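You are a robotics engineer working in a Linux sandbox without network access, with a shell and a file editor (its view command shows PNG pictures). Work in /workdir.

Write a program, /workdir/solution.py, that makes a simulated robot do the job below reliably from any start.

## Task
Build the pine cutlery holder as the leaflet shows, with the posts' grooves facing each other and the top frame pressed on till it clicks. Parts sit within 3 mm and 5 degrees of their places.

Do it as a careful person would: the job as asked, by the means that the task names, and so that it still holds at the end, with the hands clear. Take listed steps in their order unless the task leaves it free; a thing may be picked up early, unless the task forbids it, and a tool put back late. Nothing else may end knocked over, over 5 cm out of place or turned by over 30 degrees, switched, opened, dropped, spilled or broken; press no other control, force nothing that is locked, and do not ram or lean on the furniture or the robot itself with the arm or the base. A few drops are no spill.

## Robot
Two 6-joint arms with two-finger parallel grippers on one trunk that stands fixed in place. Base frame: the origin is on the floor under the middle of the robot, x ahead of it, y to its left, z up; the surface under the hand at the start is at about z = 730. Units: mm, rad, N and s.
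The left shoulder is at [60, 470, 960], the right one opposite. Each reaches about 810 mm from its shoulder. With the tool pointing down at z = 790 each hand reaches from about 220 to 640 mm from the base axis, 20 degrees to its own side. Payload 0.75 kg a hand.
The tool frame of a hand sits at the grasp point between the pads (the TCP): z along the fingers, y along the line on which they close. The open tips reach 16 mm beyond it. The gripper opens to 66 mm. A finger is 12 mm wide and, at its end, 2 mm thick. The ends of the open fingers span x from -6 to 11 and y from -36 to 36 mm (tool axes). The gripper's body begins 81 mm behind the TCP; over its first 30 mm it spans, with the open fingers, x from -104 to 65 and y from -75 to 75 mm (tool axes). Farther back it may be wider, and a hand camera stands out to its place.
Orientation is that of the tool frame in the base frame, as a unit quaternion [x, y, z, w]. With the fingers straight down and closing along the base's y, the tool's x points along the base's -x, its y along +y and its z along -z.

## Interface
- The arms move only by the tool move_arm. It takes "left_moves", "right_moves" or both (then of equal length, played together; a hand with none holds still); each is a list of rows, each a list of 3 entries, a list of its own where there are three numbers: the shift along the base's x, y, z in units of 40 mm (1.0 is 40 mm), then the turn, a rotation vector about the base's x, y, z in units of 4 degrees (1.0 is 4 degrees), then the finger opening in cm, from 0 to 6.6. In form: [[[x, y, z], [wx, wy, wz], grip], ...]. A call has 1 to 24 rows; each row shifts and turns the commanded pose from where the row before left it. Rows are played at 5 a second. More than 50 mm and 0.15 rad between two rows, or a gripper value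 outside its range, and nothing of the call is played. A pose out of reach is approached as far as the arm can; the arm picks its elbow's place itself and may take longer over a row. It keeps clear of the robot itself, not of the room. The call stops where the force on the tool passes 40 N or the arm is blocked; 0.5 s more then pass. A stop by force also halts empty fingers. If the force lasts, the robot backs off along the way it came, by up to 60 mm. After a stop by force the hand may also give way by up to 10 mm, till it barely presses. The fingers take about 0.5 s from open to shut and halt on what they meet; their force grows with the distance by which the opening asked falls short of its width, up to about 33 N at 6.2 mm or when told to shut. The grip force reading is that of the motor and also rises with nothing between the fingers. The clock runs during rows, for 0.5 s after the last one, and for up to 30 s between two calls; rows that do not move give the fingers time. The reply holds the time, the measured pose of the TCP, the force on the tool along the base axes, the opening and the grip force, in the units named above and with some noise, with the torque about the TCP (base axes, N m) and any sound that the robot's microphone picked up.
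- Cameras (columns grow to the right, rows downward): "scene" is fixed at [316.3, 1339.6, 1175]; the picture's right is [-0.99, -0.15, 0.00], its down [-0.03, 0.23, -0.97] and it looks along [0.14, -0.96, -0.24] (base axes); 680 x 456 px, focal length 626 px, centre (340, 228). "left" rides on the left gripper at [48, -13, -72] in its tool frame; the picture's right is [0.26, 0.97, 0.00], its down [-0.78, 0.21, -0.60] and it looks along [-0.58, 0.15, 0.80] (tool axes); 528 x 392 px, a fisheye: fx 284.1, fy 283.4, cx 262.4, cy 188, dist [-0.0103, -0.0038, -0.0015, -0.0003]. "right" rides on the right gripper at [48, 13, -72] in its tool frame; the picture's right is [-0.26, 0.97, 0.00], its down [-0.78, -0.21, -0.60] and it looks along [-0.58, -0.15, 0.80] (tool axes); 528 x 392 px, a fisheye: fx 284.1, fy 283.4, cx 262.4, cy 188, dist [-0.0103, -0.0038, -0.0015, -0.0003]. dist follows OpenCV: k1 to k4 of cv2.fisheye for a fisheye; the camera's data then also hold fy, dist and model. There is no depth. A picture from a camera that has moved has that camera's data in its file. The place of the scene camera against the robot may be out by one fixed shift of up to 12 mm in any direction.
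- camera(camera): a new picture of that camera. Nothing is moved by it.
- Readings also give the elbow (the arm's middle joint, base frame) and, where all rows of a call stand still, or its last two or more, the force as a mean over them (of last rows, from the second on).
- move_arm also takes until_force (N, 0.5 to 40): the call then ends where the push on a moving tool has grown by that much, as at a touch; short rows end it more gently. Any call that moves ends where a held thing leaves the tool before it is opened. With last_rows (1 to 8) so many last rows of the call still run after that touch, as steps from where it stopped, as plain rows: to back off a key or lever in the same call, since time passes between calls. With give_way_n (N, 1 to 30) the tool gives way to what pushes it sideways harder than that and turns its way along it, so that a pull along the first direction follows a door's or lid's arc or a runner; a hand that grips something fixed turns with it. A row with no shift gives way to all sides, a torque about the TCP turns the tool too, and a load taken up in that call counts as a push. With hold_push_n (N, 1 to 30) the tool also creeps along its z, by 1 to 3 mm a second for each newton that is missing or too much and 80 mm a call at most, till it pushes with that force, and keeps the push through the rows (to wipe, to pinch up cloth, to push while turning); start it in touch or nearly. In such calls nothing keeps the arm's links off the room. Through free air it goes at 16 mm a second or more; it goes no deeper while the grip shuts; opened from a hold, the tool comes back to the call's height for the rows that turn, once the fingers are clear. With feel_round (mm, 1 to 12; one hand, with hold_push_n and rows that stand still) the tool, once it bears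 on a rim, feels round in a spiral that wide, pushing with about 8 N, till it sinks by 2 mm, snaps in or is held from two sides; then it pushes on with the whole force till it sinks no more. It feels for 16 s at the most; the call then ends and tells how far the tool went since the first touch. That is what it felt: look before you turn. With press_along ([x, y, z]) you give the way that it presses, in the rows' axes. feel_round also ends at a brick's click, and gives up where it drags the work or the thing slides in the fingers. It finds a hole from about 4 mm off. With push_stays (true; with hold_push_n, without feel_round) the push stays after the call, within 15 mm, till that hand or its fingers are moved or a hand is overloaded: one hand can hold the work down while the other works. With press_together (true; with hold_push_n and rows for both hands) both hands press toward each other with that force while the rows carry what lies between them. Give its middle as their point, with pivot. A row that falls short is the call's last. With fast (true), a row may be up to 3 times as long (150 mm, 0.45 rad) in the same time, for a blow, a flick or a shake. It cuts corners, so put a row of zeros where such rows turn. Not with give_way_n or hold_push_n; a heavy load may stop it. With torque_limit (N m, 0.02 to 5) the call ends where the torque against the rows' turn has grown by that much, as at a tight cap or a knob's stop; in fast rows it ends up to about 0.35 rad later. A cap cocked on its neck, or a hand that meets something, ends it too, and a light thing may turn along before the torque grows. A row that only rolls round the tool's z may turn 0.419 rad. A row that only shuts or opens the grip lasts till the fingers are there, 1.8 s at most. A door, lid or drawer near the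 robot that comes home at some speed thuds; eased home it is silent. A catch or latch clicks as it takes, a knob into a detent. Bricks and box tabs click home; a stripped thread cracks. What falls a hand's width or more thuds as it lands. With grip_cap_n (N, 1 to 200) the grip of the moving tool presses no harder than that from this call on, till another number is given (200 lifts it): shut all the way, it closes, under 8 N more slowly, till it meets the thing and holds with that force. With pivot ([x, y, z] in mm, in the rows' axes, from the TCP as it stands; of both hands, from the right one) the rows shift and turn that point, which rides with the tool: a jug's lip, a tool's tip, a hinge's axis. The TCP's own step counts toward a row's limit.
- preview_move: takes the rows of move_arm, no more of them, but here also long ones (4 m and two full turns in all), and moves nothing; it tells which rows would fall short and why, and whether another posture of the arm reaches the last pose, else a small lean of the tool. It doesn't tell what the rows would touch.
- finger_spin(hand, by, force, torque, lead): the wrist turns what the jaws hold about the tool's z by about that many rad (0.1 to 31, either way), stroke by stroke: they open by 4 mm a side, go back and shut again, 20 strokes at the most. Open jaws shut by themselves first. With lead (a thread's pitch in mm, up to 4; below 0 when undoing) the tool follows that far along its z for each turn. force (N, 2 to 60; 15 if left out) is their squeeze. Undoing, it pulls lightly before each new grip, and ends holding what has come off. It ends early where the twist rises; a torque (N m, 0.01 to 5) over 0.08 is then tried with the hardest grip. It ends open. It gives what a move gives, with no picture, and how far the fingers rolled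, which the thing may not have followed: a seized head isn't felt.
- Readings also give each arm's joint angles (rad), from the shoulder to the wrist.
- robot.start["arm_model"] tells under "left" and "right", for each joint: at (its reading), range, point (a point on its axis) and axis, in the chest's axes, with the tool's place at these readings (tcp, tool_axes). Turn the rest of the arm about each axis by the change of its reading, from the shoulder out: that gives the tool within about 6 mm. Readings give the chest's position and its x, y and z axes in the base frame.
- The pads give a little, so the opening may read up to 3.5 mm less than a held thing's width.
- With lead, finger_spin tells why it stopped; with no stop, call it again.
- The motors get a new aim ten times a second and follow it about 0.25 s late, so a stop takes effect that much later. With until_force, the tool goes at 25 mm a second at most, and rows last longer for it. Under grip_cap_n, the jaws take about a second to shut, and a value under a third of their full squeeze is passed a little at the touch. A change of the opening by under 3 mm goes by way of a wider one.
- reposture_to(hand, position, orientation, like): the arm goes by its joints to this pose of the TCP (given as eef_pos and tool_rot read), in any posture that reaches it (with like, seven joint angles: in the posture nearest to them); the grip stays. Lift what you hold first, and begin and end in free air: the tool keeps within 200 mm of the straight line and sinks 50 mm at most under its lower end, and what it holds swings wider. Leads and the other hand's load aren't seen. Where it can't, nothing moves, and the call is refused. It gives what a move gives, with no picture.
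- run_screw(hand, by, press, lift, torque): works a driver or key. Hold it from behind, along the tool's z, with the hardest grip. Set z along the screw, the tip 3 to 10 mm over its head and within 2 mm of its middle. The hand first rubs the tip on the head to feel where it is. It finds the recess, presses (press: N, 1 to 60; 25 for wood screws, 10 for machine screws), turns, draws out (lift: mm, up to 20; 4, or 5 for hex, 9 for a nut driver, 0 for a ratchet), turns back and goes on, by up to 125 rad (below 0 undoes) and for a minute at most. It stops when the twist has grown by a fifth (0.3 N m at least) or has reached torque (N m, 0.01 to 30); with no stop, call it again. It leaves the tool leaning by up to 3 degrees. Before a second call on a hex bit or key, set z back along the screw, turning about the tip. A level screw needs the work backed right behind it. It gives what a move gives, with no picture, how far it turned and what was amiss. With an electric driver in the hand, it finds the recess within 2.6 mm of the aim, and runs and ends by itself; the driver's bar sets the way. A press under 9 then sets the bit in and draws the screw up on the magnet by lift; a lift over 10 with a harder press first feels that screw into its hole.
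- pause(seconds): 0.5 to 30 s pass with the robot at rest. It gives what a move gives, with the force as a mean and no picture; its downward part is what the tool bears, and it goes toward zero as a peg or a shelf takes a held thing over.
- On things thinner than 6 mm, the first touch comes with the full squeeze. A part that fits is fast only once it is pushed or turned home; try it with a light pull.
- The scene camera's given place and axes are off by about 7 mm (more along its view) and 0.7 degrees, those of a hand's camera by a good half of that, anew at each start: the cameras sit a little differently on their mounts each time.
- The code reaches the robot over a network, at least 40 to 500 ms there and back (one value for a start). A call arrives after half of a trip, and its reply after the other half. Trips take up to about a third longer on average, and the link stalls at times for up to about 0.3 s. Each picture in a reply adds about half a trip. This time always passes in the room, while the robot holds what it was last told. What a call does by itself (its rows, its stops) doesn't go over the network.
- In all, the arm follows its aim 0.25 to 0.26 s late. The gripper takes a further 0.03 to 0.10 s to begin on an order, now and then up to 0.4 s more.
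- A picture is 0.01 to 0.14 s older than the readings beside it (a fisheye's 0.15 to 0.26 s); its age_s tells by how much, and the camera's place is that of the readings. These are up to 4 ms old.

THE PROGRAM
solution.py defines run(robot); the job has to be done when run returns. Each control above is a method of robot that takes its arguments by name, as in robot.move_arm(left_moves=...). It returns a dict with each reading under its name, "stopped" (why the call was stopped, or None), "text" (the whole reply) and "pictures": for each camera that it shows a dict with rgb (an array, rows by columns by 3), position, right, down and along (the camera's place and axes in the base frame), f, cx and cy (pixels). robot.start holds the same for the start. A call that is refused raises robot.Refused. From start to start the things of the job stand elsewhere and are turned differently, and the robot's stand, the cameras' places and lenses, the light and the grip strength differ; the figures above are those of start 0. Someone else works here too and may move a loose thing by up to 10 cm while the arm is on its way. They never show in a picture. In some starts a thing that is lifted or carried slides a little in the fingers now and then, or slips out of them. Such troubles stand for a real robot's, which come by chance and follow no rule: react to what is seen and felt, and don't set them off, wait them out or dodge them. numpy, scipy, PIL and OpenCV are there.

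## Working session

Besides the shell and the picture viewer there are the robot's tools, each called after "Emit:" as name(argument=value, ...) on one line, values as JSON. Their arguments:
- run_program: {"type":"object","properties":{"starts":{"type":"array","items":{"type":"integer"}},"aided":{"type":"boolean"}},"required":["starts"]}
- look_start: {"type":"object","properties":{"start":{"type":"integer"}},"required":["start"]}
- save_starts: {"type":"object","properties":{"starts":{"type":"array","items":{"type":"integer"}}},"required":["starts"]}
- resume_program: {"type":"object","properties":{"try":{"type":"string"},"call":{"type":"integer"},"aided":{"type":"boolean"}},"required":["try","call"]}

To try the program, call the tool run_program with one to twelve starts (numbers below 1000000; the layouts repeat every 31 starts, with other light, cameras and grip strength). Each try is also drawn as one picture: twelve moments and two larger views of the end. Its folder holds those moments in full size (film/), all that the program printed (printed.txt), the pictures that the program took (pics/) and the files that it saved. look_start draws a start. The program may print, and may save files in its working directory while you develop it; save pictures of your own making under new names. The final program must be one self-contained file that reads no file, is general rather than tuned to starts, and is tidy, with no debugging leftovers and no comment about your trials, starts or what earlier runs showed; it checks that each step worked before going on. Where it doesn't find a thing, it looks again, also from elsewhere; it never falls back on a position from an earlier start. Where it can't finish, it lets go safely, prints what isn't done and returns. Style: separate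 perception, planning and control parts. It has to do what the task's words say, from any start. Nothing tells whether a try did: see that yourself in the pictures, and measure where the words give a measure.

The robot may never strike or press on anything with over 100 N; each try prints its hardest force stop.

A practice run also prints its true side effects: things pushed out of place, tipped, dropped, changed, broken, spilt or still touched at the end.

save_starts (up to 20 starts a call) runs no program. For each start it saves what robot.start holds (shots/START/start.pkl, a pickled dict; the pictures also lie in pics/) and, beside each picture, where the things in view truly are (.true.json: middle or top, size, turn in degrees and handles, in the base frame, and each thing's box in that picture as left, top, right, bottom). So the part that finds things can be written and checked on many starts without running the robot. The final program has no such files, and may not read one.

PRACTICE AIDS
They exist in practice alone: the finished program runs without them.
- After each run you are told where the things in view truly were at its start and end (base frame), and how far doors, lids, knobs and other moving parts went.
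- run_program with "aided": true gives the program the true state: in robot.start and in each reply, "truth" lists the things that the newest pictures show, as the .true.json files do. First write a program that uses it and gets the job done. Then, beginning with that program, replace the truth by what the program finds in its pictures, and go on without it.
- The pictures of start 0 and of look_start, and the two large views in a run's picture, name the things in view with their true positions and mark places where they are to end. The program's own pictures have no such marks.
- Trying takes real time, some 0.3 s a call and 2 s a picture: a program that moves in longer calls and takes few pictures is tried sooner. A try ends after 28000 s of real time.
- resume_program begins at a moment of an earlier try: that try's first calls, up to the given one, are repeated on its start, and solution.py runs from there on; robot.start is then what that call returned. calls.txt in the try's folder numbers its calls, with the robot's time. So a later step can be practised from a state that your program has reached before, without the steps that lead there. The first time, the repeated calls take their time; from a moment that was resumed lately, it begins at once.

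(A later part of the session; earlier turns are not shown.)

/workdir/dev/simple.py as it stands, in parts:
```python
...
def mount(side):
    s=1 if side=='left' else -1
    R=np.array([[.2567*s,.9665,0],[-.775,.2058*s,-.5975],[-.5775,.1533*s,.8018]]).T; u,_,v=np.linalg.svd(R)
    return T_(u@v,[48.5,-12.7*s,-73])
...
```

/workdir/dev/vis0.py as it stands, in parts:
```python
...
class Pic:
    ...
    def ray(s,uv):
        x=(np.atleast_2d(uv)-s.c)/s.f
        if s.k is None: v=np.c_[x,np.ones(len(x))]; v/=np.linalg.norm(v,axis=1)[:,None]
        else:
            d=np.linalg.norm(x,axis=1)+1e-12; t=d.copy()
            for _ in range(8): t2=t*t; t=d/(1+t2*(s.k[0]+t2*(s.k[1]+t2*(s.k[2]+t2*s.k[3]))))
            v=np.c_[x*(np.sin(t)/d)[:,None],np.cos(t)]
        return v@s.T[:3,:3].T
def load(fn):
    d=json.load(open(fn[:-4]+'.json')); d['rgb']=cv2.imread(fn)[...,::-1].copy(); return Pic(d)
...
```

View /workdir/view/a.png

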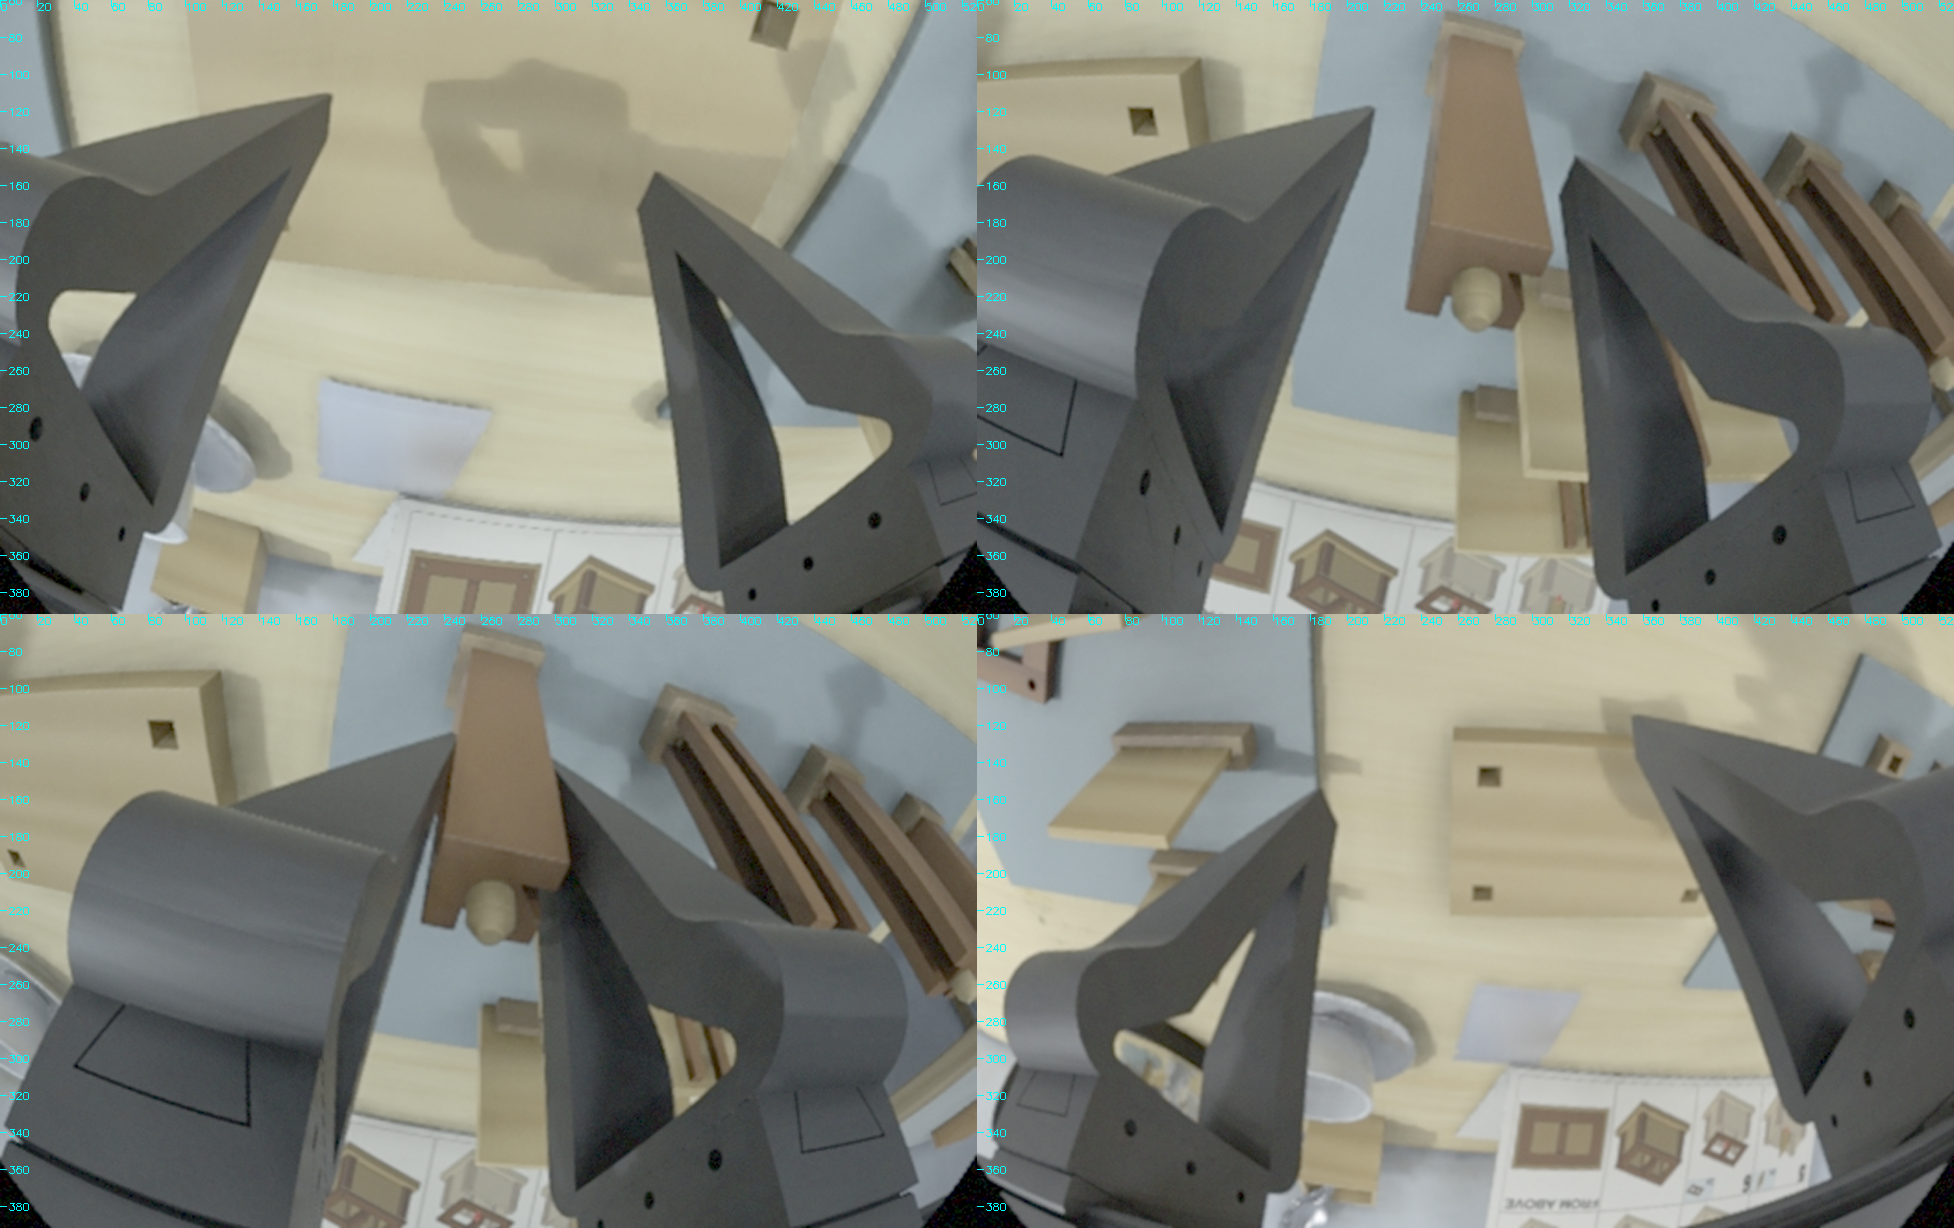

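View /workdir/view/b.png

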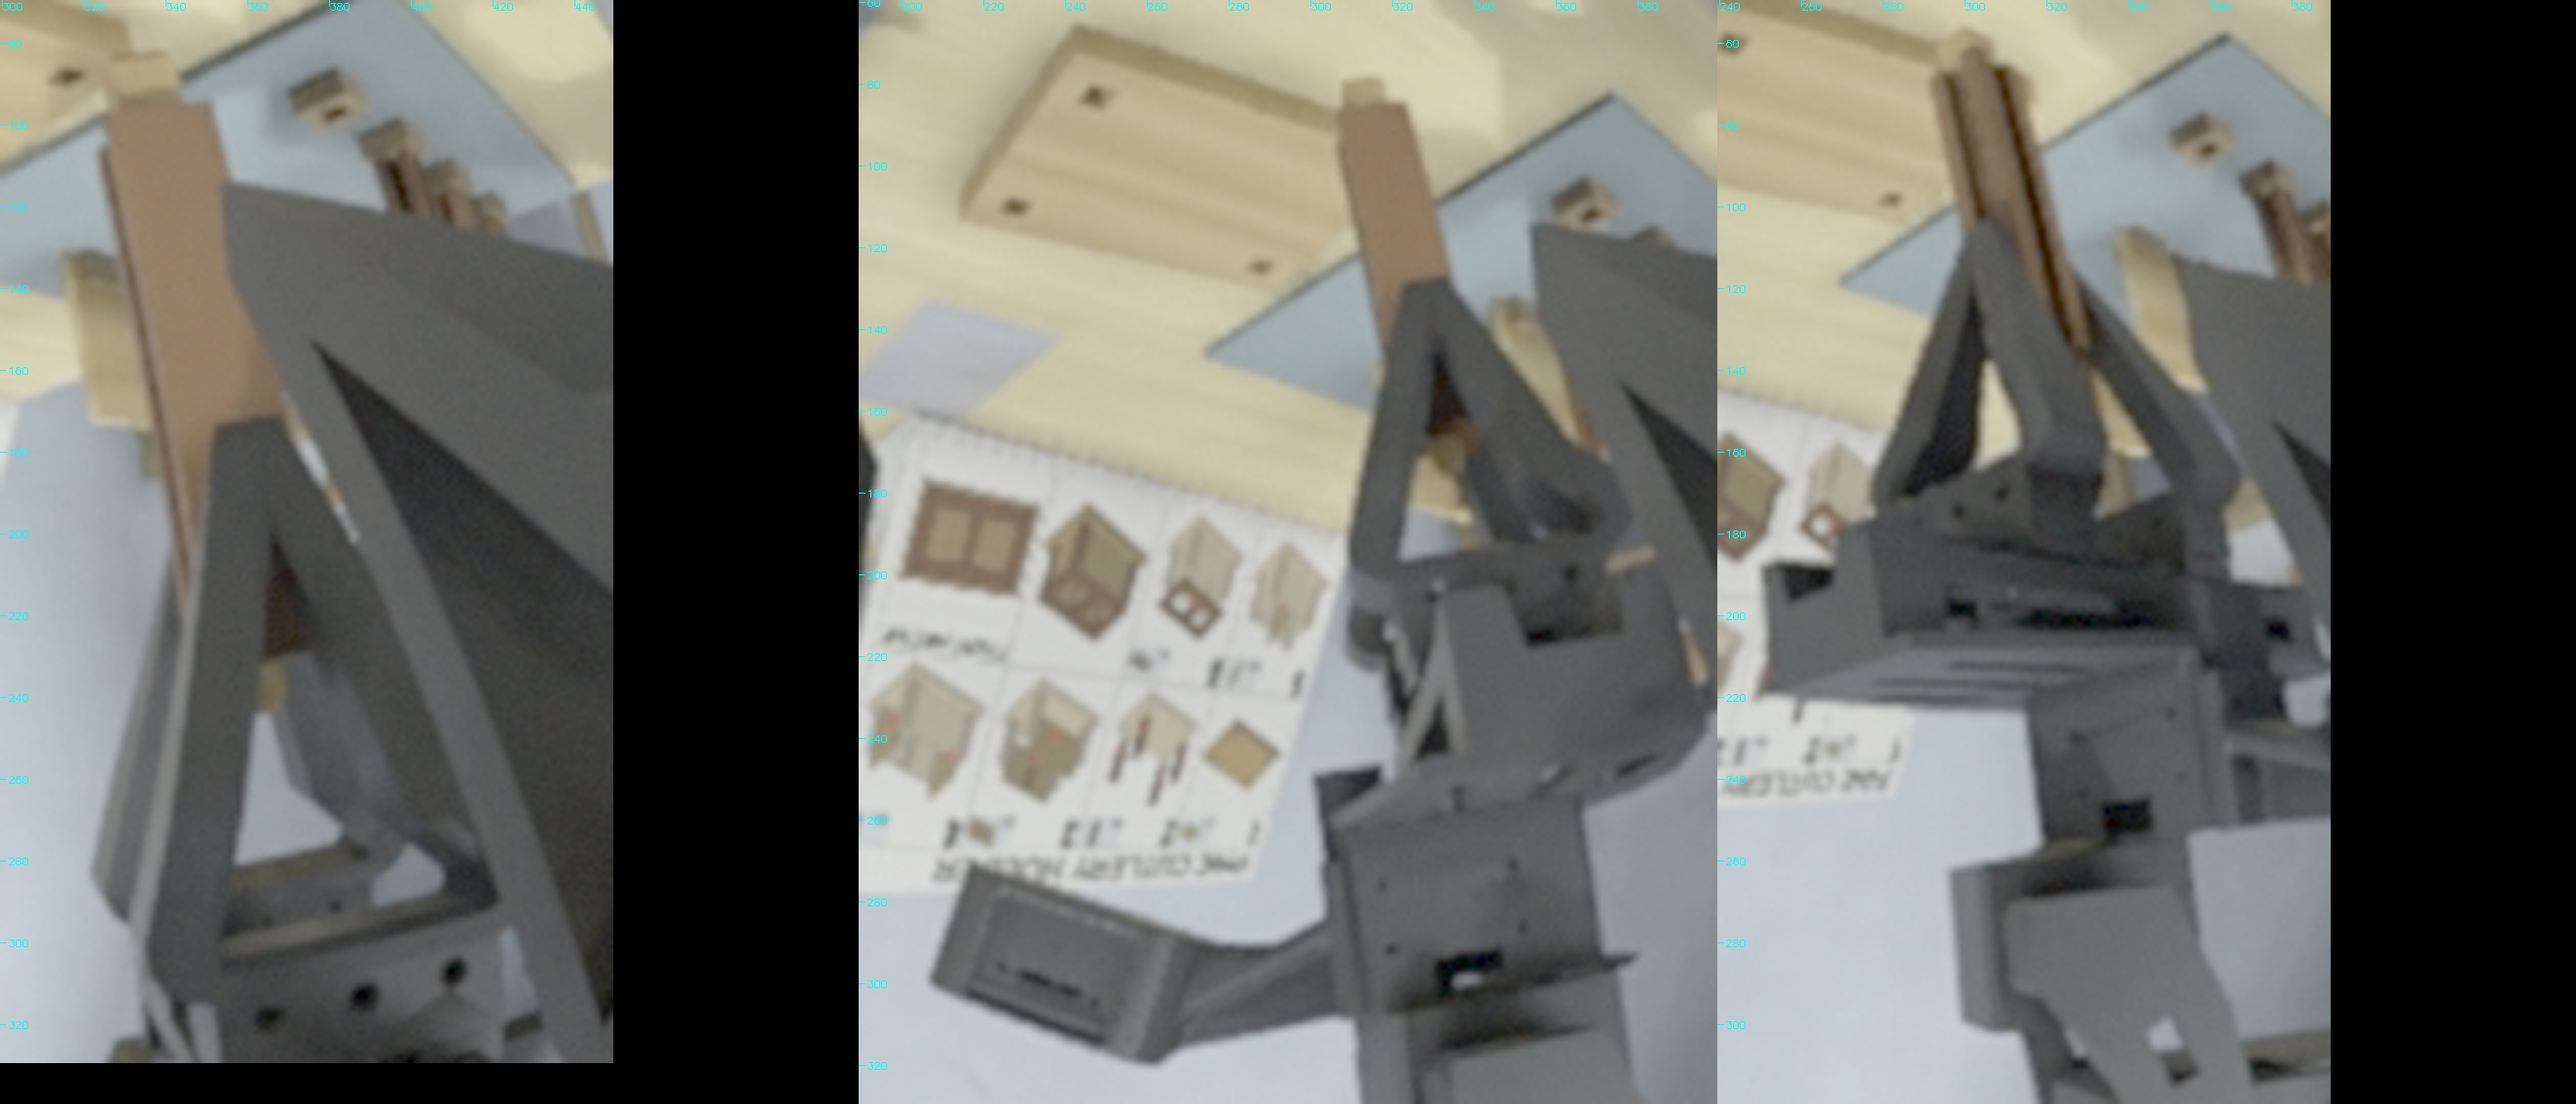

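```bash
cd /workdir; cat > dev/t3.py <<'E'
from vis0 import *
from simple import mount
p=load('runs/004_start0/pics/028_left.png')
def bp(side,uv,y):
    p.T=mount(side); r=p.ray(np.array(uv,float)); o=p.T[:3,3]; return (o+r*((y-o[1])/r[:,1])[:,None])[:,[0,2]].round(1).tolist()
print('L-',bp('left',[(179,111),(177,135),(90,342),(83,166),(52,156),(10,210),(157,150),(83,332)],-33))
print('L+',bp('left',[(354,153),(345,173),(372,368),(453,239),(480,245),(503,290),(366,195),(389,366)],33))
print('L+40',bp('left',[(324,145),(315,166),(335,370),(408,233),(440,240),(467,275),(332,188),(351,370)],20.1))
print('R-',bp('right',[(186,154),(194,174),(174,365),(97,240),(72,243),(54,285),(177,196),(158,359)],-33))
print('R+',bp('right',[(354,115),(356,137),(444,332),(449,167),(377,153),(447,320)],33))
# triangulate tip from openings
def tri(obs):
    A=[];b=[]
    for side,uv,dy in obs:
        p.T=mount(side); r=p.ray(np.array([uv],float))[0]; o=p.T[:3,3]-[0,dy,0]; M=np.eye(3)-np.outer(r,r); A.append(M); b.append(M@o)
    return np.linalg.lstsq(np.concatenate(A),np.concatenate(b),rcond=None)[0].round(1)
print(tri([('left',(179,111),-33),('left',(214,117),-20.1),('left',(245,124),-8.6)]),tri([('left',(354,153),33),('left',(324,145),20.1)]))
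print('outer', tri([('left',(52,156),-33),('left',(122,172),-20.1),('left',(205,190),-8.6)]), tri([('left',(25,143),-20.1),('left',(85,156),-8.6)]))
import pickle
# tip pixel over starts
for side,c in(('left',[(179,111),(354,153)]),('right',[(186,154),(354,115)])):
  out=[]
  for s in range(31):
    im=pickle.load(open(f'shots/{s}/start.pkl','rb'))['pictures'][side]['rgb'].astype(int)
    m=cv2.morphologyEx(((im.max(2)<62)&(im[...,0]-im[...,2]<10)).astype(np.uint8),cv2.MORPH_OPEN,np.ones((3,3)))
    n,lab=cv2.connectedComponents(m); row=[]
    for (x,y),seed,dr in zip(c,([(120,160),(400,210)] if side=='left' else [(140,215),(410,165)]),([(1,-1),(-.5,-1)] if side=='left' else [(.5,-1),(-1,-1)])):
        v,u=np.nonzero(lab==lab[seed[1],seed[0]]); k=(np.abs(u-x)<30)&(np.abs(v-y)<30); u,v=u[k],v[k]; j=np.argmax(u*dr[0]+v*dr[1]); row+=[u[j],v[j]]
    out.append(row)
  out=np.array(out); print(side,np.median(out,0),out.std(0)); print(out.T)
E
python3 dev/t3.py
```

```text
L- [[5.8, 22.8], [-5.4, 24.8], [-8.9, -57.0], [24.1, -43.0], [30.0, -49.8], [29.3, -58.7], [3.3, -2.4], [-3.4, -57.1]]
L+ [[8.9, 15.9], [0.0, 15.3], [-13.9, -53.9], [23.5, -41.8], [28.0, -47.7], [27.6, -57.8], [5.3, -5.0], [-6.9, -56.0]]
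L+40 [[9.5, 14.3], [0.3, 14.4], [-10.5, -54.8], [23.4, -42.2], [28.5, -48.8], [29.8, -56.6], [5.9, -6.4], [-3.7, -57.1]]
R- [[1.1, 28.1], [-8.6, 26.9], [-23.9, -49.3], [17.7, -36.5], [23.0, -42.4], [22.2, -52.3], [-3.3, 5.0], [-15.5, -50.6]]
R+ [[9.2, 10.6], [0.6, 11.3], [-2.3, -57.6], [25.2, -44.9], [7.4, -11.2], [1.0, -56.5]]
[ 7.   0.5 20.7] [ 7.1  2.1 19.9]
outer [ 24.8  -5.8 -43.3] [ 27.3 -22.6 -44.9]
left [172. 111. 353. 153.] [ 7.4  5.3 10.1 11.6]
[[178 170 182 165 178 187 171 175 160 170 187 171 164 158 174 177 178 180 164 173 172 166 163 177 168 180 171 161 175 181 172]
 [111 119 108  98 113  95 113 113 114 113 109 108 115 113 107 117 111 108 111 107 121 115 102 112 108 115 110 112 107 113 108]
 [354 343 358 376 352 375 360 373 346 350 361 379 361 348 350 349 357 353 380 346 345 353 355 349 350 353 355 346 356 353 356]
 [153 161 151 124 155 147 158 124 156 157 152 124 124 157 150 158 155 151 124 148 163 159 149 153 151 158 153 154 150 154 152]]Traceback (most recent call last):
  File "/workdir/dev/t3.py", line 28, in <module>
    v,u=np.nonzero(lab==lab[seed[1],seed[0]]); k=(np.abs(u-x)<30)&(np.abs(v-y)<30); u,v=u[k],v[k]; j=np.argmax(u*dr[0]+v*dr[1]); row+=[u[j],v[j]]
                                                                                                     ~~~~~~~~~^^^^^^^^^^^^^^^^^
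    return _wrapfunc(a, 'argmax', axis=axis, out=out, **kwds)
    return bound(*args, **kwds)
ValueError: attempt to get argmax of an empty sequence
```

```bash
cd /workdir; ls; ls dev runs view | head -120; cat dev/kin.py dev/simple.py
```

```text
dev
pics
runs
shots
solution.py
start0
view
dev:
__pycache__
an1.py
an2.py
an3.py
kin.py
kit0.py
overview.py
ps1.pkl
sheet.py
show.py
simple.py
t1.py
t2.py
t3.py
vis0.py
zoom.py

runs:
002_start1
004_start0
005_start0
006_start0
007_start0
008_start0
008_start24

view:
a.png
b.png
c.png
leaf0.png
left_a.png
scene_a.png
scene_b.png
import numpy as np
from scipy.spatial.transform import Rotation as Rot
def rot(v): return Rot.from_rotvec(v).as_matrix()
def rx(a):
    c,s=np.cos(a),np.sin(a); return np.array([[1,0,0],[0,c,-s],[0,s,c]])
def ry(a):
    c,s=np.cos(a),np.sin(a); return np.array([[c,0,s],[0,1,0],[-s,0,c]])
def rz(a):
    c,s=np.cos(a),np.sin(a); return np.array([[c,-s,0],[s,c,0],[0,0,1]])
def logr(R): return Rot.from_matrix(R).as_rotvec()
def T_(R=None,p=(0,0,0)):
    T=np.eye(4); T[:3,3]=p
    if R is not None: T[:3,:3]=R
    return T
def inv(T): return T_(T[:3,:3].T,-T[:3,:3].T@T[:3,3])
UP=np.array([60.,0,300]); FORE=300.; TOOL=200.
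def fk(side,q):
    s=-1 if side=='left' else 1
    R=rz(s*q[0])@ry(q[1]); p=np.array([60,-s*470,960.])+R@UP
    R=R@ry(q[2]); p=p+R[:,2]*FORE
    R=R@rz(s*q[3])@ry(q[4])@rz(s*q[5])
    return T_(R,p+R[:,2]*TOOL)
def ik(side,T):
    s=-1 if side=='left' else 1
    w=T[:3,3]-T[:3,2]*TOOL-np.array([60,-s*470,960.])
    a=np.arctan2(w[1],w[0]); r=np.hypot(w[0],w[1]); d=np.hypot(r,w[2]); L=np.linalg.norm(UP); o=np.arctan2(60,300)
    c=(d*d-L*L-FORE**2)/(2*L*FORE)
    if abs(c)>1: return None
    b=np.arccos(c)
    q2=np.arctan2(r,w[2])-np.arctan2(FORE*np.sin(b),L+FORE*np.cos(b))-o; q3=b+o
    M=(rz(a)@ry(q2+q3)).T@T[:3,:3]
    q5=np.arccos(np.clip(M[2,2],-1,1)); q4=np.arctan2(M[1,2],M[0,2]); q6=np.arctan2(M[2,1],-M[2,0])
    return np.array([s*a,q2,q3,s*q4,q5,s*q6])
def tool(p,yaw=0,lean=0):
    return T_(rz(np.radians(yaw))@ry(np.pi-np.radians(lean)),p)
def read_T(o,side): return T_(Rot.from_quat(o[side+'_tool_rot']).as_matrix(),o[side+'_eef_pos'])
def read_q(o,side): return np.array(o[side+'_joint angles'])[[0,1,3,4,5,6]]
if __name__=='__main__':
    import pickle
    for s in range(0,31,5):
        d=pickle.load(open(f'shots/{s}/start.pkl','rb'))
        for side in('left','right'):
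            m=d['arm_model'][side]; q=np.array(m['at'])[[0,1,3,4,5,6]]
            T=fk(side,q); print(s,side,(T[:3,3]-m['tcp']-[0,0,960]).round(2),np.abs(T[:3,:3]-np.array(m['tool_axes']).T).max().round(4),(ik(side,T)-q).round(6).max(), (T[:3,3]-d[side+'_eef_pos']).round(1))
            c=d['pictures'][side]; C=inv(T)@T_(np.array([c['right'],c['down'],c['along']]).T,c['position']); print('   ',C[:3,3].round(2),C[:3,:3].T.round(4).ravel(),c['f'],c['fy'],c['cx'],c['cy'],c['dist'])
import sys; sys.path.insert(0,'/workdir/dev')
from kin import *
import pickle
np.set_printoptions(suppress=True,precision=1,linewidth=200)
class Arm:
    def __init__(s, robot, side, log):
        s.r=robot; s.side=side; s.T=read_T(robot.start,side); s.g=robot.start[side+'_grip_width']/10; s.g=min(s.g,6.6); s.log=log
    def go(s,T,g=None,step=30,hold=0,tag='',quiet=False,**kw):
        if g is not None: s.g=g
        if ik(s.side,T) is None: print('UNREACHABLE',s.side,T[:3,3]); return
        d=T[:3,3]-s.T[:3,3]; w=logr(T[:3,:3]@s.T[:3,:3].T)
        n=int(max(1,np.ceil(np.linalg.norm(d)/step),np.ceil(np.linalg.norm(w)/0.14)))
        rows=[[list(d/n/40),list(np.degrees(w)/n/4),s.g]]*n+[[[0,0,0],[0,0,0],s.g]]*hold
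        while rows:
            o=s.r.move_arm(**{s.side+'_moves':rows[:24]},**kw); rows=rows[24:]
        s.T=T.copy(); s.log.append((tag,s.side,T.copy(),o)); s.o=o
        if not quiet: s.show(o,tag)
        return o
    def show(s,o,tag=''):
        M=read_T(o,s.side); T=s.T
        print(tag,s.side,T[:3,3],'e',M[:3,3]-T[:3,3],np.degrees(logr(M[:3,:3]@T[:3,:3].T)),'F',o[s.side+'_contact_force'],'w',o[s.side+'_grip_width'],o[s.side+'_grasp_force'],o['stopped'],extra(o))
    def pic(s,c=None):
        o=s.r.camera(camera=c or s.side); s.log.append(('pic',c or s.side,None,o)); return o
def extra(o):
    return [l for l in o['text'].split('\n') if not l.startswith(('left_','right_','time','chest','left joints','right joints'))]
def mount(side):
    s=1 if side=='left' else -1
    R=np.array([[.2567*s,.9665,0],[-.775,.2058*s,-.5975],[-.5775,.1533*s,.8018]]).T; u,_,v=np.linalg.svd(R)
    return T_(u@v,[48.5,-12.7*s,-73])
def look(side,target,dist,yaw,lean,up=10):
    T=tool([0,0,0],yaw,lean); C=T@mount(side)
    d=C[:3,:3]@np.array([0,-np.sin(np.radians(up)),np.cos(np.radians(up))])
    T[:3,3]=np.array(target)-dist*d-C[:3,3]; return T
```

```bash
cd /workdir; cat dev/vis0.py dev/kit0.py
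```

```text
"""first dev version of the edge fitter (for measuring the kit)"""
import sys; sys.path.insert(0,'/workdir/dev')
from kin import *
import cv2, json
class Shape:
    def __init__(s, boxes, step=2.0, circles=(), hide=()):
        B=np.array([b[:6] for b in boxes],float).reshape(-1,3,2); s.lo=B.min(2); s.hi=B.max(2)
        mat=np.array([b[6] if len(b)>6 else 1 for b in boxes])
        out={}
        for lo,hi in zip(s.lo,s.hi):
            for a in range(3):
                b,c=(a+1)%3,(a+2)%3
                ts=np.arange(np.ceil((lo[a]+.4)/step-.5),np.floor((hi[a]-.4)/step-.5)+1)*step+step/2
                for u in (lo[b],hi[b]):
                    for v in (lo[c],hi[c]):
                        for t in ts:
                            p=np.zeros(3); p[a],p[b],p[c]=t,u,v
                            out[(a,round(u,2),round(v,2),round(t,2))]=p
        keys=sorted(out); P=np.array([out[k] for k in keys]); A=np.array([k[0] for k in keys]); I=np.eye(3)
        M=[]
        for du,dv in ((1,1),(-1,1),(-1,-1),(1,-1)):
            q=P+.05*(du*I[(A+1)%3]+dv*I[(A+2)%3])+.013*I[A]
            ins=((q[:,None]>s.lo)&(q[:,None]<s.hi)).all(2); M.append((ins*mat).max(1))
        M=np.array(M).T; n=(M>0).sum(1)
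        keep=(n==1)|(n==3)|((n==2)&(M.max(1)*2!=M.sum(1)))
        ids={}; seg=np.array([ids.setdefault(k[:3],len(ids)) for k in keys])
        s.P,s.D,s.seg,s.A=P[keep],I[A[keep]],seg[keep],A[keep]
        for k,(c,r) in enumerate(circles):
            a=np.linspace(0,2*np.pi,int(2*np.pi*r/step*1.5),endpoint=False)
            s.P=np.r_[s.P,np.array(c)+r*np.c_[np.cos(a),np.sin(a),0*a]]; s.D=np.r_[s.D,np.c_[-np.sin(a),np.cos(a),0*a]]
            s.seg=np.r_[s.seg,np.full(len(a),10000+k)]; s.A=np.r_[s.A,np.full(len(a),3)]
        if len(hide):
            H=np.array(hide,float).reshape(-1,3,2); s.lo=np.r_[s.lo,H.min(2)]; s.hi=np.r_[s.hi,H.max(2)]
def blocked(shape,T,eye,P):
    o=(eye-T[:3,3])@T[:3,:3]; d=(P-eye)@T[:3,:3]; d[np.abs(d)<1e-9]=1e-9
    a=(shape.lo+.08-o)[None]/d[:,None]; b=(shape.hi-.08-o)[None]/d[:,None]
    t0=np.minimum(a,b).max(2); t1=np.maximum(a,b).min(2)
    return ((t0<t1)&(t0<1)&(t1>0)).any(1)
class Pic:
    def __init__(s,d):
        s.rgb=d['rgb']; s.f=np.array([d['f'],d.get('fy',d['f'])]); s.c=np.array([d['cx'],d['cy']],float); s.k=d.get('dist')
        R=np.array([d['right'],d['down'],d['along']],float).T; u,_,v=np.linalg.svd(R); s.T0=T_(u@v,d['position']); s.T=s.T0.copy()
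        s.img=cv2.GaussianBlur(np.log(s.rgb.astype(np.float32)+12),(0,0),.6)
        s.lin=cv2.GaussianBlur(s.rgb.astype(np.float32),(0,0),.6)
        s.dark=cv2.dilate(cv2.morphologyEx(((s.rgb.max(2)<45)&(s.rgb[...,0].astype(int)-s.rgb[...,2]<9)).astype(np.uint8),cv2.MORPH_OPEN,np.ones((7,7))),np.ones((7,7)))
    def pc(s,X):
        if s.k is None: return X[:,:2]/X[:,2:]*s.f+s.c
        r=np.hypot(X[:,0],X[:,1])+1e-9; t=np.arctan2(r,X[:,2]); t2=t*t
        d=t*(1+t2*(s.k[0]+t2*(s.k[1]+t2*(s.k[2]+t2*s.k[3]))))
        return X[:,:2]*(d/r)[:,None]*s.f+s.c
    def proj(s,P): return s.pc((np.atleast_2d(P)-s.T[:3,3])@s.T[:3,:3])
    def ray(s,uv):
        x=(np.atleast_2d(uv)-s.c)/s.f
        if s.k is None: v=np.c_[x,np.ones(len(x))]; v/=np.linalg.norm(v,axis=1)[:,None]
        else:
            d=np.linalg.norm(x,axis=1)+1e-12; t=d.copy()
            for _ in range(8): t2=t*t; t=d/(1+t2*(s.k[0]+t2*(s.k[1]+t2*(s.k[2]+t2*s.k[3]))))
            v=np.c_[x*(np.sin(t)/d)[:,None],np.cos(t)]
        return v@s.T[:3,:3].T
def load(fn):
    d=json.load(open(fn[:-4]+'.json')); d['rgb']=cv2.imread(fn)[...,::-1].copy(); return Pic(d)
class Body:
    def __init__(s,name,shape,T,sig=None): s.name=name; s.shape=shape; s.T=T.copy(); s.T0=T.copy(); s.sig=sig
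def visible(pic,bodies,use=None):
    out=[]; h,w=pic.rgb.shape[:2]
    for b in (use or bodies):
        P=b.shape.P@b.T[:3,:3].T+b.T[:3,3]; uv=pic.proj(P)
        i=np.flatnonzero((uv>3).all(1)&(uv[:,0]<w-4)&(uv[:,1]<h-4)&((P-pic.T[:3,3])@pic.T[:3,2]>5))
        i=i[pic.dark[uv[i,1].astype(int),uv[i,0].astype(int)]==0]
        for o in bodies: i=i[~blocked(o.shape,o.T,pic.T[:3,3],P[i])]
        if len(i): out.append((b,i))
    return out
def match(pic,b,i,R):
    P=b.shape.P[i]@b.T[:3,:3].T+b.T[:3,3]; D=b.shape.D[i]@b.T[:3,:3].T
    uv=pic.proj(P); t=pic.proj(P+.1*D)-uv; ln=np.linalg.norm(t,axis=1); t/=ln[:,None]; n=np.c_[-t[:,1],t[:,0]]
    s=np.arange(-R-1,R+1.01,.5); prof=0
    for k in (-1.5,0,1.5):
        m=(uv[:,None]+k*t[:,None]+s[None,:,None]*n[:,None]).astype(np.float32)
        prof=prof+cv2.remap(pic.lin,m[...,0],m[...,1],cv2.INTER_CUBIC,borderMode=cv2.BORDER_REPLICATE)/3
    g=prof[:,2:]-prof[:,:-2]; s=s[1:-1]; mag=np.linalg.norm(g,axis=2)
    pk=(mag[:,1:-1]>=mag[:,2:])&(mag[:,1:-1]>mag[:,:-2])
    sc=pk*np.minimum(mag[:,1:-1],12)*np.exp(-.5*(s[1:-1]/(R*.6))**2); j=sc.argmax(1)+1; r=np.arange(len(j))
    a,c,e=mag[r,j-1],mag[r,j],mag[r,j+1]; off=s[j]+.25*(a-e)/np.minimum(a-2*c+e,-1e-6)
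    w=(sc.max(1)>0)*np.clip((c-2)/8,0,1)*np.minimum(ln*20/2,1)
    return P,uv,n,off,w
def bundle(pics,bodies,radii=(8,6,4,3,2,2),csig=(15,15,15,.08,.08,.08),planes=False,verbose=False,sym=None):
    var=[p for p in pics]+[b for b in bodies if b.sig is not None]; ix={id(v):6*k for k,v in enumerate(var)}
    for R in radii:
        rows=[]; pl={}
        for p in pics:
            for b,i in visible(p,bodies):
                P,uv,n,off,w=match(p,b,i,R)
                G=np.stack([((p.proj(P+.05*e)-uv)*n).sum(1)/.05 for e in np.eye(3)],1)
                rows.append((p,b,i,P,G,off,w))
                if planes:
                    for k in i:
                        for a in range(3):
                            if a!=b.shape.A[k]: pl.setdefault(pkey(b,k,a),len(pl))
        N=6*len(var)+len(pl); Js=[]
        for p,b,i,P,G,off,w in rows:
            J=np.zeros((len(i),N)); k=ix[id(p)]
            J[:,k:k+3]=-G; J[:,k+3:k+6]=-np.cross(P-p.T[:3,3],G)
            if b.sig is not None: k=ix[id(b)]; J[:,k:k+3]=G; J[:,k+3:k+6]=np.cross(P-b.T[:3,3],G)
            if planes:
                Gl=G@b.T[:3,:3]
                for r,k in enumerate(i):
                    if b.shape.A[k]==3: continue
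                    for a in range(3):
                        if a!=b.shape.A[k]: J[r,6*len(var)+pl[pkey(b,k,a)]]=Gl[r,a]*(np.sign(b.shape.P[k,a]) if a<2 else 1)
            Js.append(J)
        J=np.concatenate(Js); r=np.concatenate([x[5] for x in rows]); w0=np.concatenate([x[6] for x in rows])
        H0=np.zeros(N); g0=np.zeros(N)
        for v in var:
            sg=np.array(csig if isinstance(v,Pic) else v.sig,float); k=ix[id(v)]
            H0[k:k+6]=1/sg**2; g0[k:k+6]=np.r_[v.T0[:3,3]-v.T[:3,3],logr(v.T0[:3,:3]@v.T[:3,:3].T)]/sg**2
        H0[6*len(var):]=1/1.**2
        x=np.zeros(N)
        for it in range(6):
            e=r-J@x; w=w0/(1+(e/(R*.25))**2)**2*.5
            H=J.T@(J*w[:,None])+np.diag(H0); x=np.linalg.solve(H,J.T@(w*r)+g0)
        for v in var:
            k=ix[id(v)]; v.T[:3,3]+=x[k:k+3]; v.T[:3,:3]=rot(x[k+3:k+6])@v.T[:3,:3]
        e=r-J@x
        if verbose: print(R,len(r),'inl',((np.abs(e)<.7)*w0).sum()/w0.sum(),'med',np.median(np.abs(e[w0>.5])))
    if planes:
        sd=np.sqrt(np.diag(np.linalg.inv(H)))
        for k in sorted(pl):
            j=6*len(var)+pl[k]
            if sd[j]<.6: print(k,'->',round(k[2]+x[j],2),'+-',round(sd[j],2))
    return ((np.abs(e)<.7)*w0).sum()/w0.sum()
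def pkey(b,k,a):
    v=round(float(b.shape.P[k,a]),2)
    return (b.name,'xyz'[a],abs(v) if a<2 else v) if b.shape.A[k]<3 else (b.name,'c',0)
def draw(pic,bodies,sc=2,gamma=.75,crop=None):
    im=(255*(pic.rgb/255.)**gamma).astype(np.uint8)
    x0,y0,x1,y1=crop or (0,0,im.shape[1],im.shape[0])
    im=cv2.resize(im[y0:y1,x0:x1],None,fx=sc,fy=sc,interpolation=cv2.INTER_CUBIC)
    for b,i in visible(pic,bodies):
        for u in pic.proj(b.shape.P[i]@b.T[:3,:3].T+b.T[:3,3]):
            cv2.circle(im,tuple((((u-[x0,y0]+.5)*sc-.5)*16).astype(int)),12,(0,255,0),-1,cv2.LINE_AA,4)
    return im
def err(p): 
    return np.r_[p.T[:3,3]-p.T0[:3,3],np.degrees(logr(p.T[:3,:3]@p.T0[:3,:3].T))].round(1)
from vis0 import *
def holes(X,Y,hx,hy,h,z0,z1):
    return [(-X,X,-hy+h,hy-h,z0,z1),(-X,X,hy+h,Y,z0,z1),(-X,X,-Y,-hy-h,z0,z1),(-hx+h,hx-h,-Y,Y,z0,z1),(hx+h,X,-Y,Y,z0,z1),(-X,-hx-h,-Y,Y,z0,z1)]
BASE=Shape(holes(80,55,62,37,4.5,0,20)+[(-80,80,-55,55,0,6)],step=2)
POST=Shape([(-9,4,-9,4,12,100),(-9,9,-9,-3.5,12,100),(-9,-3.5,-9,9,12,100),(3.5,9,3.5,9,12,100),(-4,4,-4,4,0,12,2)],hide=[(-4,4,-4,4,100,109)])
WIDE=Shape([(-57.5,57.5,-3,3,0,87.5),(3.5,7.5,3,8,0,76,2),(-7.5,-3.5,3,8,0,76,2)])
NARROW=Shape([(-32.5,32.5,-3,3,0,87.5)])
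BOARD=Shape([(-145,145,-135,135,0,8)],step=5)
FRAME=Shape([(-73,73,27,47,0,10),(-73,73,-47,-27,0,10),(52,73,-47,47,0,10),(-73,-52,-47,47,0,10),(-6,6,-27,27,0,28)],circles=[((x*62,y*37,10),4.5) for x in(-1,1) for y in(-1,1)])
SH={'pine base':BASE,'corner post':POST,'wide panel':WIDE,'narrow panel':NARROW,'post board':BOARD,'panel board':BOARD,'top frame':FRAME}
def world(things,sig=(.5,.5,.01,1e-4,1e-4,.008)):
    out=[]
    for t in things:
        if t['name'] not in SH: continue
        T=T_(rz(np.radians(t['yaw'])),[t['centre'][0],t['centre'][1],t['foot_top_z'][0]])
        if t['name']=='wide panel': T[:3,3]-=2.5*T[:3,1]
        out.append(Body(t['name'],SH[t['name']],T,sig))
    return out
def truth(s):
    T={}
    for c in ['scene','left','right']:
        for t in json.load(open(f'/workdir/shots/{s%31}/pics/000_{c}.true.json'))['things']: T[(t['name'],tuple(t['centre']))]=t
    return list(T.values())
def coarse(pic,bodies,R=40):
    """turn the camera so that the model's edges fall on the picture's"""
    gx=cv2.Sobel(pic.img,-1,1,0)/8; gy=cv2.Sobel(pic.img,-1,0,1)/8
    E=[cv2.GaussianBlur(np.minimum(np.linalg.norm(gx*np.cos(a)+gy*np.sin(a),axis=2),.1),(0,0),1.5) for a in np.arange(8)*np.pi/8]
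    E=np.array(E); E=E-E.mean(0)*.7
    Ps=[];Bs=[]
    for b,i in visible(pic,bodies):
        P,uv,n,off,w=match(pic,b,i[::2],1); Ps.append(P); Bs.append(np.round(np.arctan2(n[:,1],n[:,0])/np.pi*8).astype(int)%8)
    P=np.concatenate(Ps); B=np.concatenate(Bs); best=(-1e9,); T0=pic.T.copy()
    from scipy.optimize import differential_evolution
    def mk(x):
        T=T0.copy(); T[:3,:3]=rot(x[3:])@T0[:3,:3]; T[:3,3]+=x[:3]; return T
    def f(x):
        pic.T=mk(x); uv=np.clip(np.round(pic.proj(P)).astype(int),0,[527,391]); return -E[B,uv[:,1],uv[:,0]].mean()
    r=differential_evolution(f,[(-20,20)]*3+[(-.1,.1)]*3,popsize=15,maxiter=80,seed=0,polish=False,tol=0)
    pic.T=mk(r.x)
```

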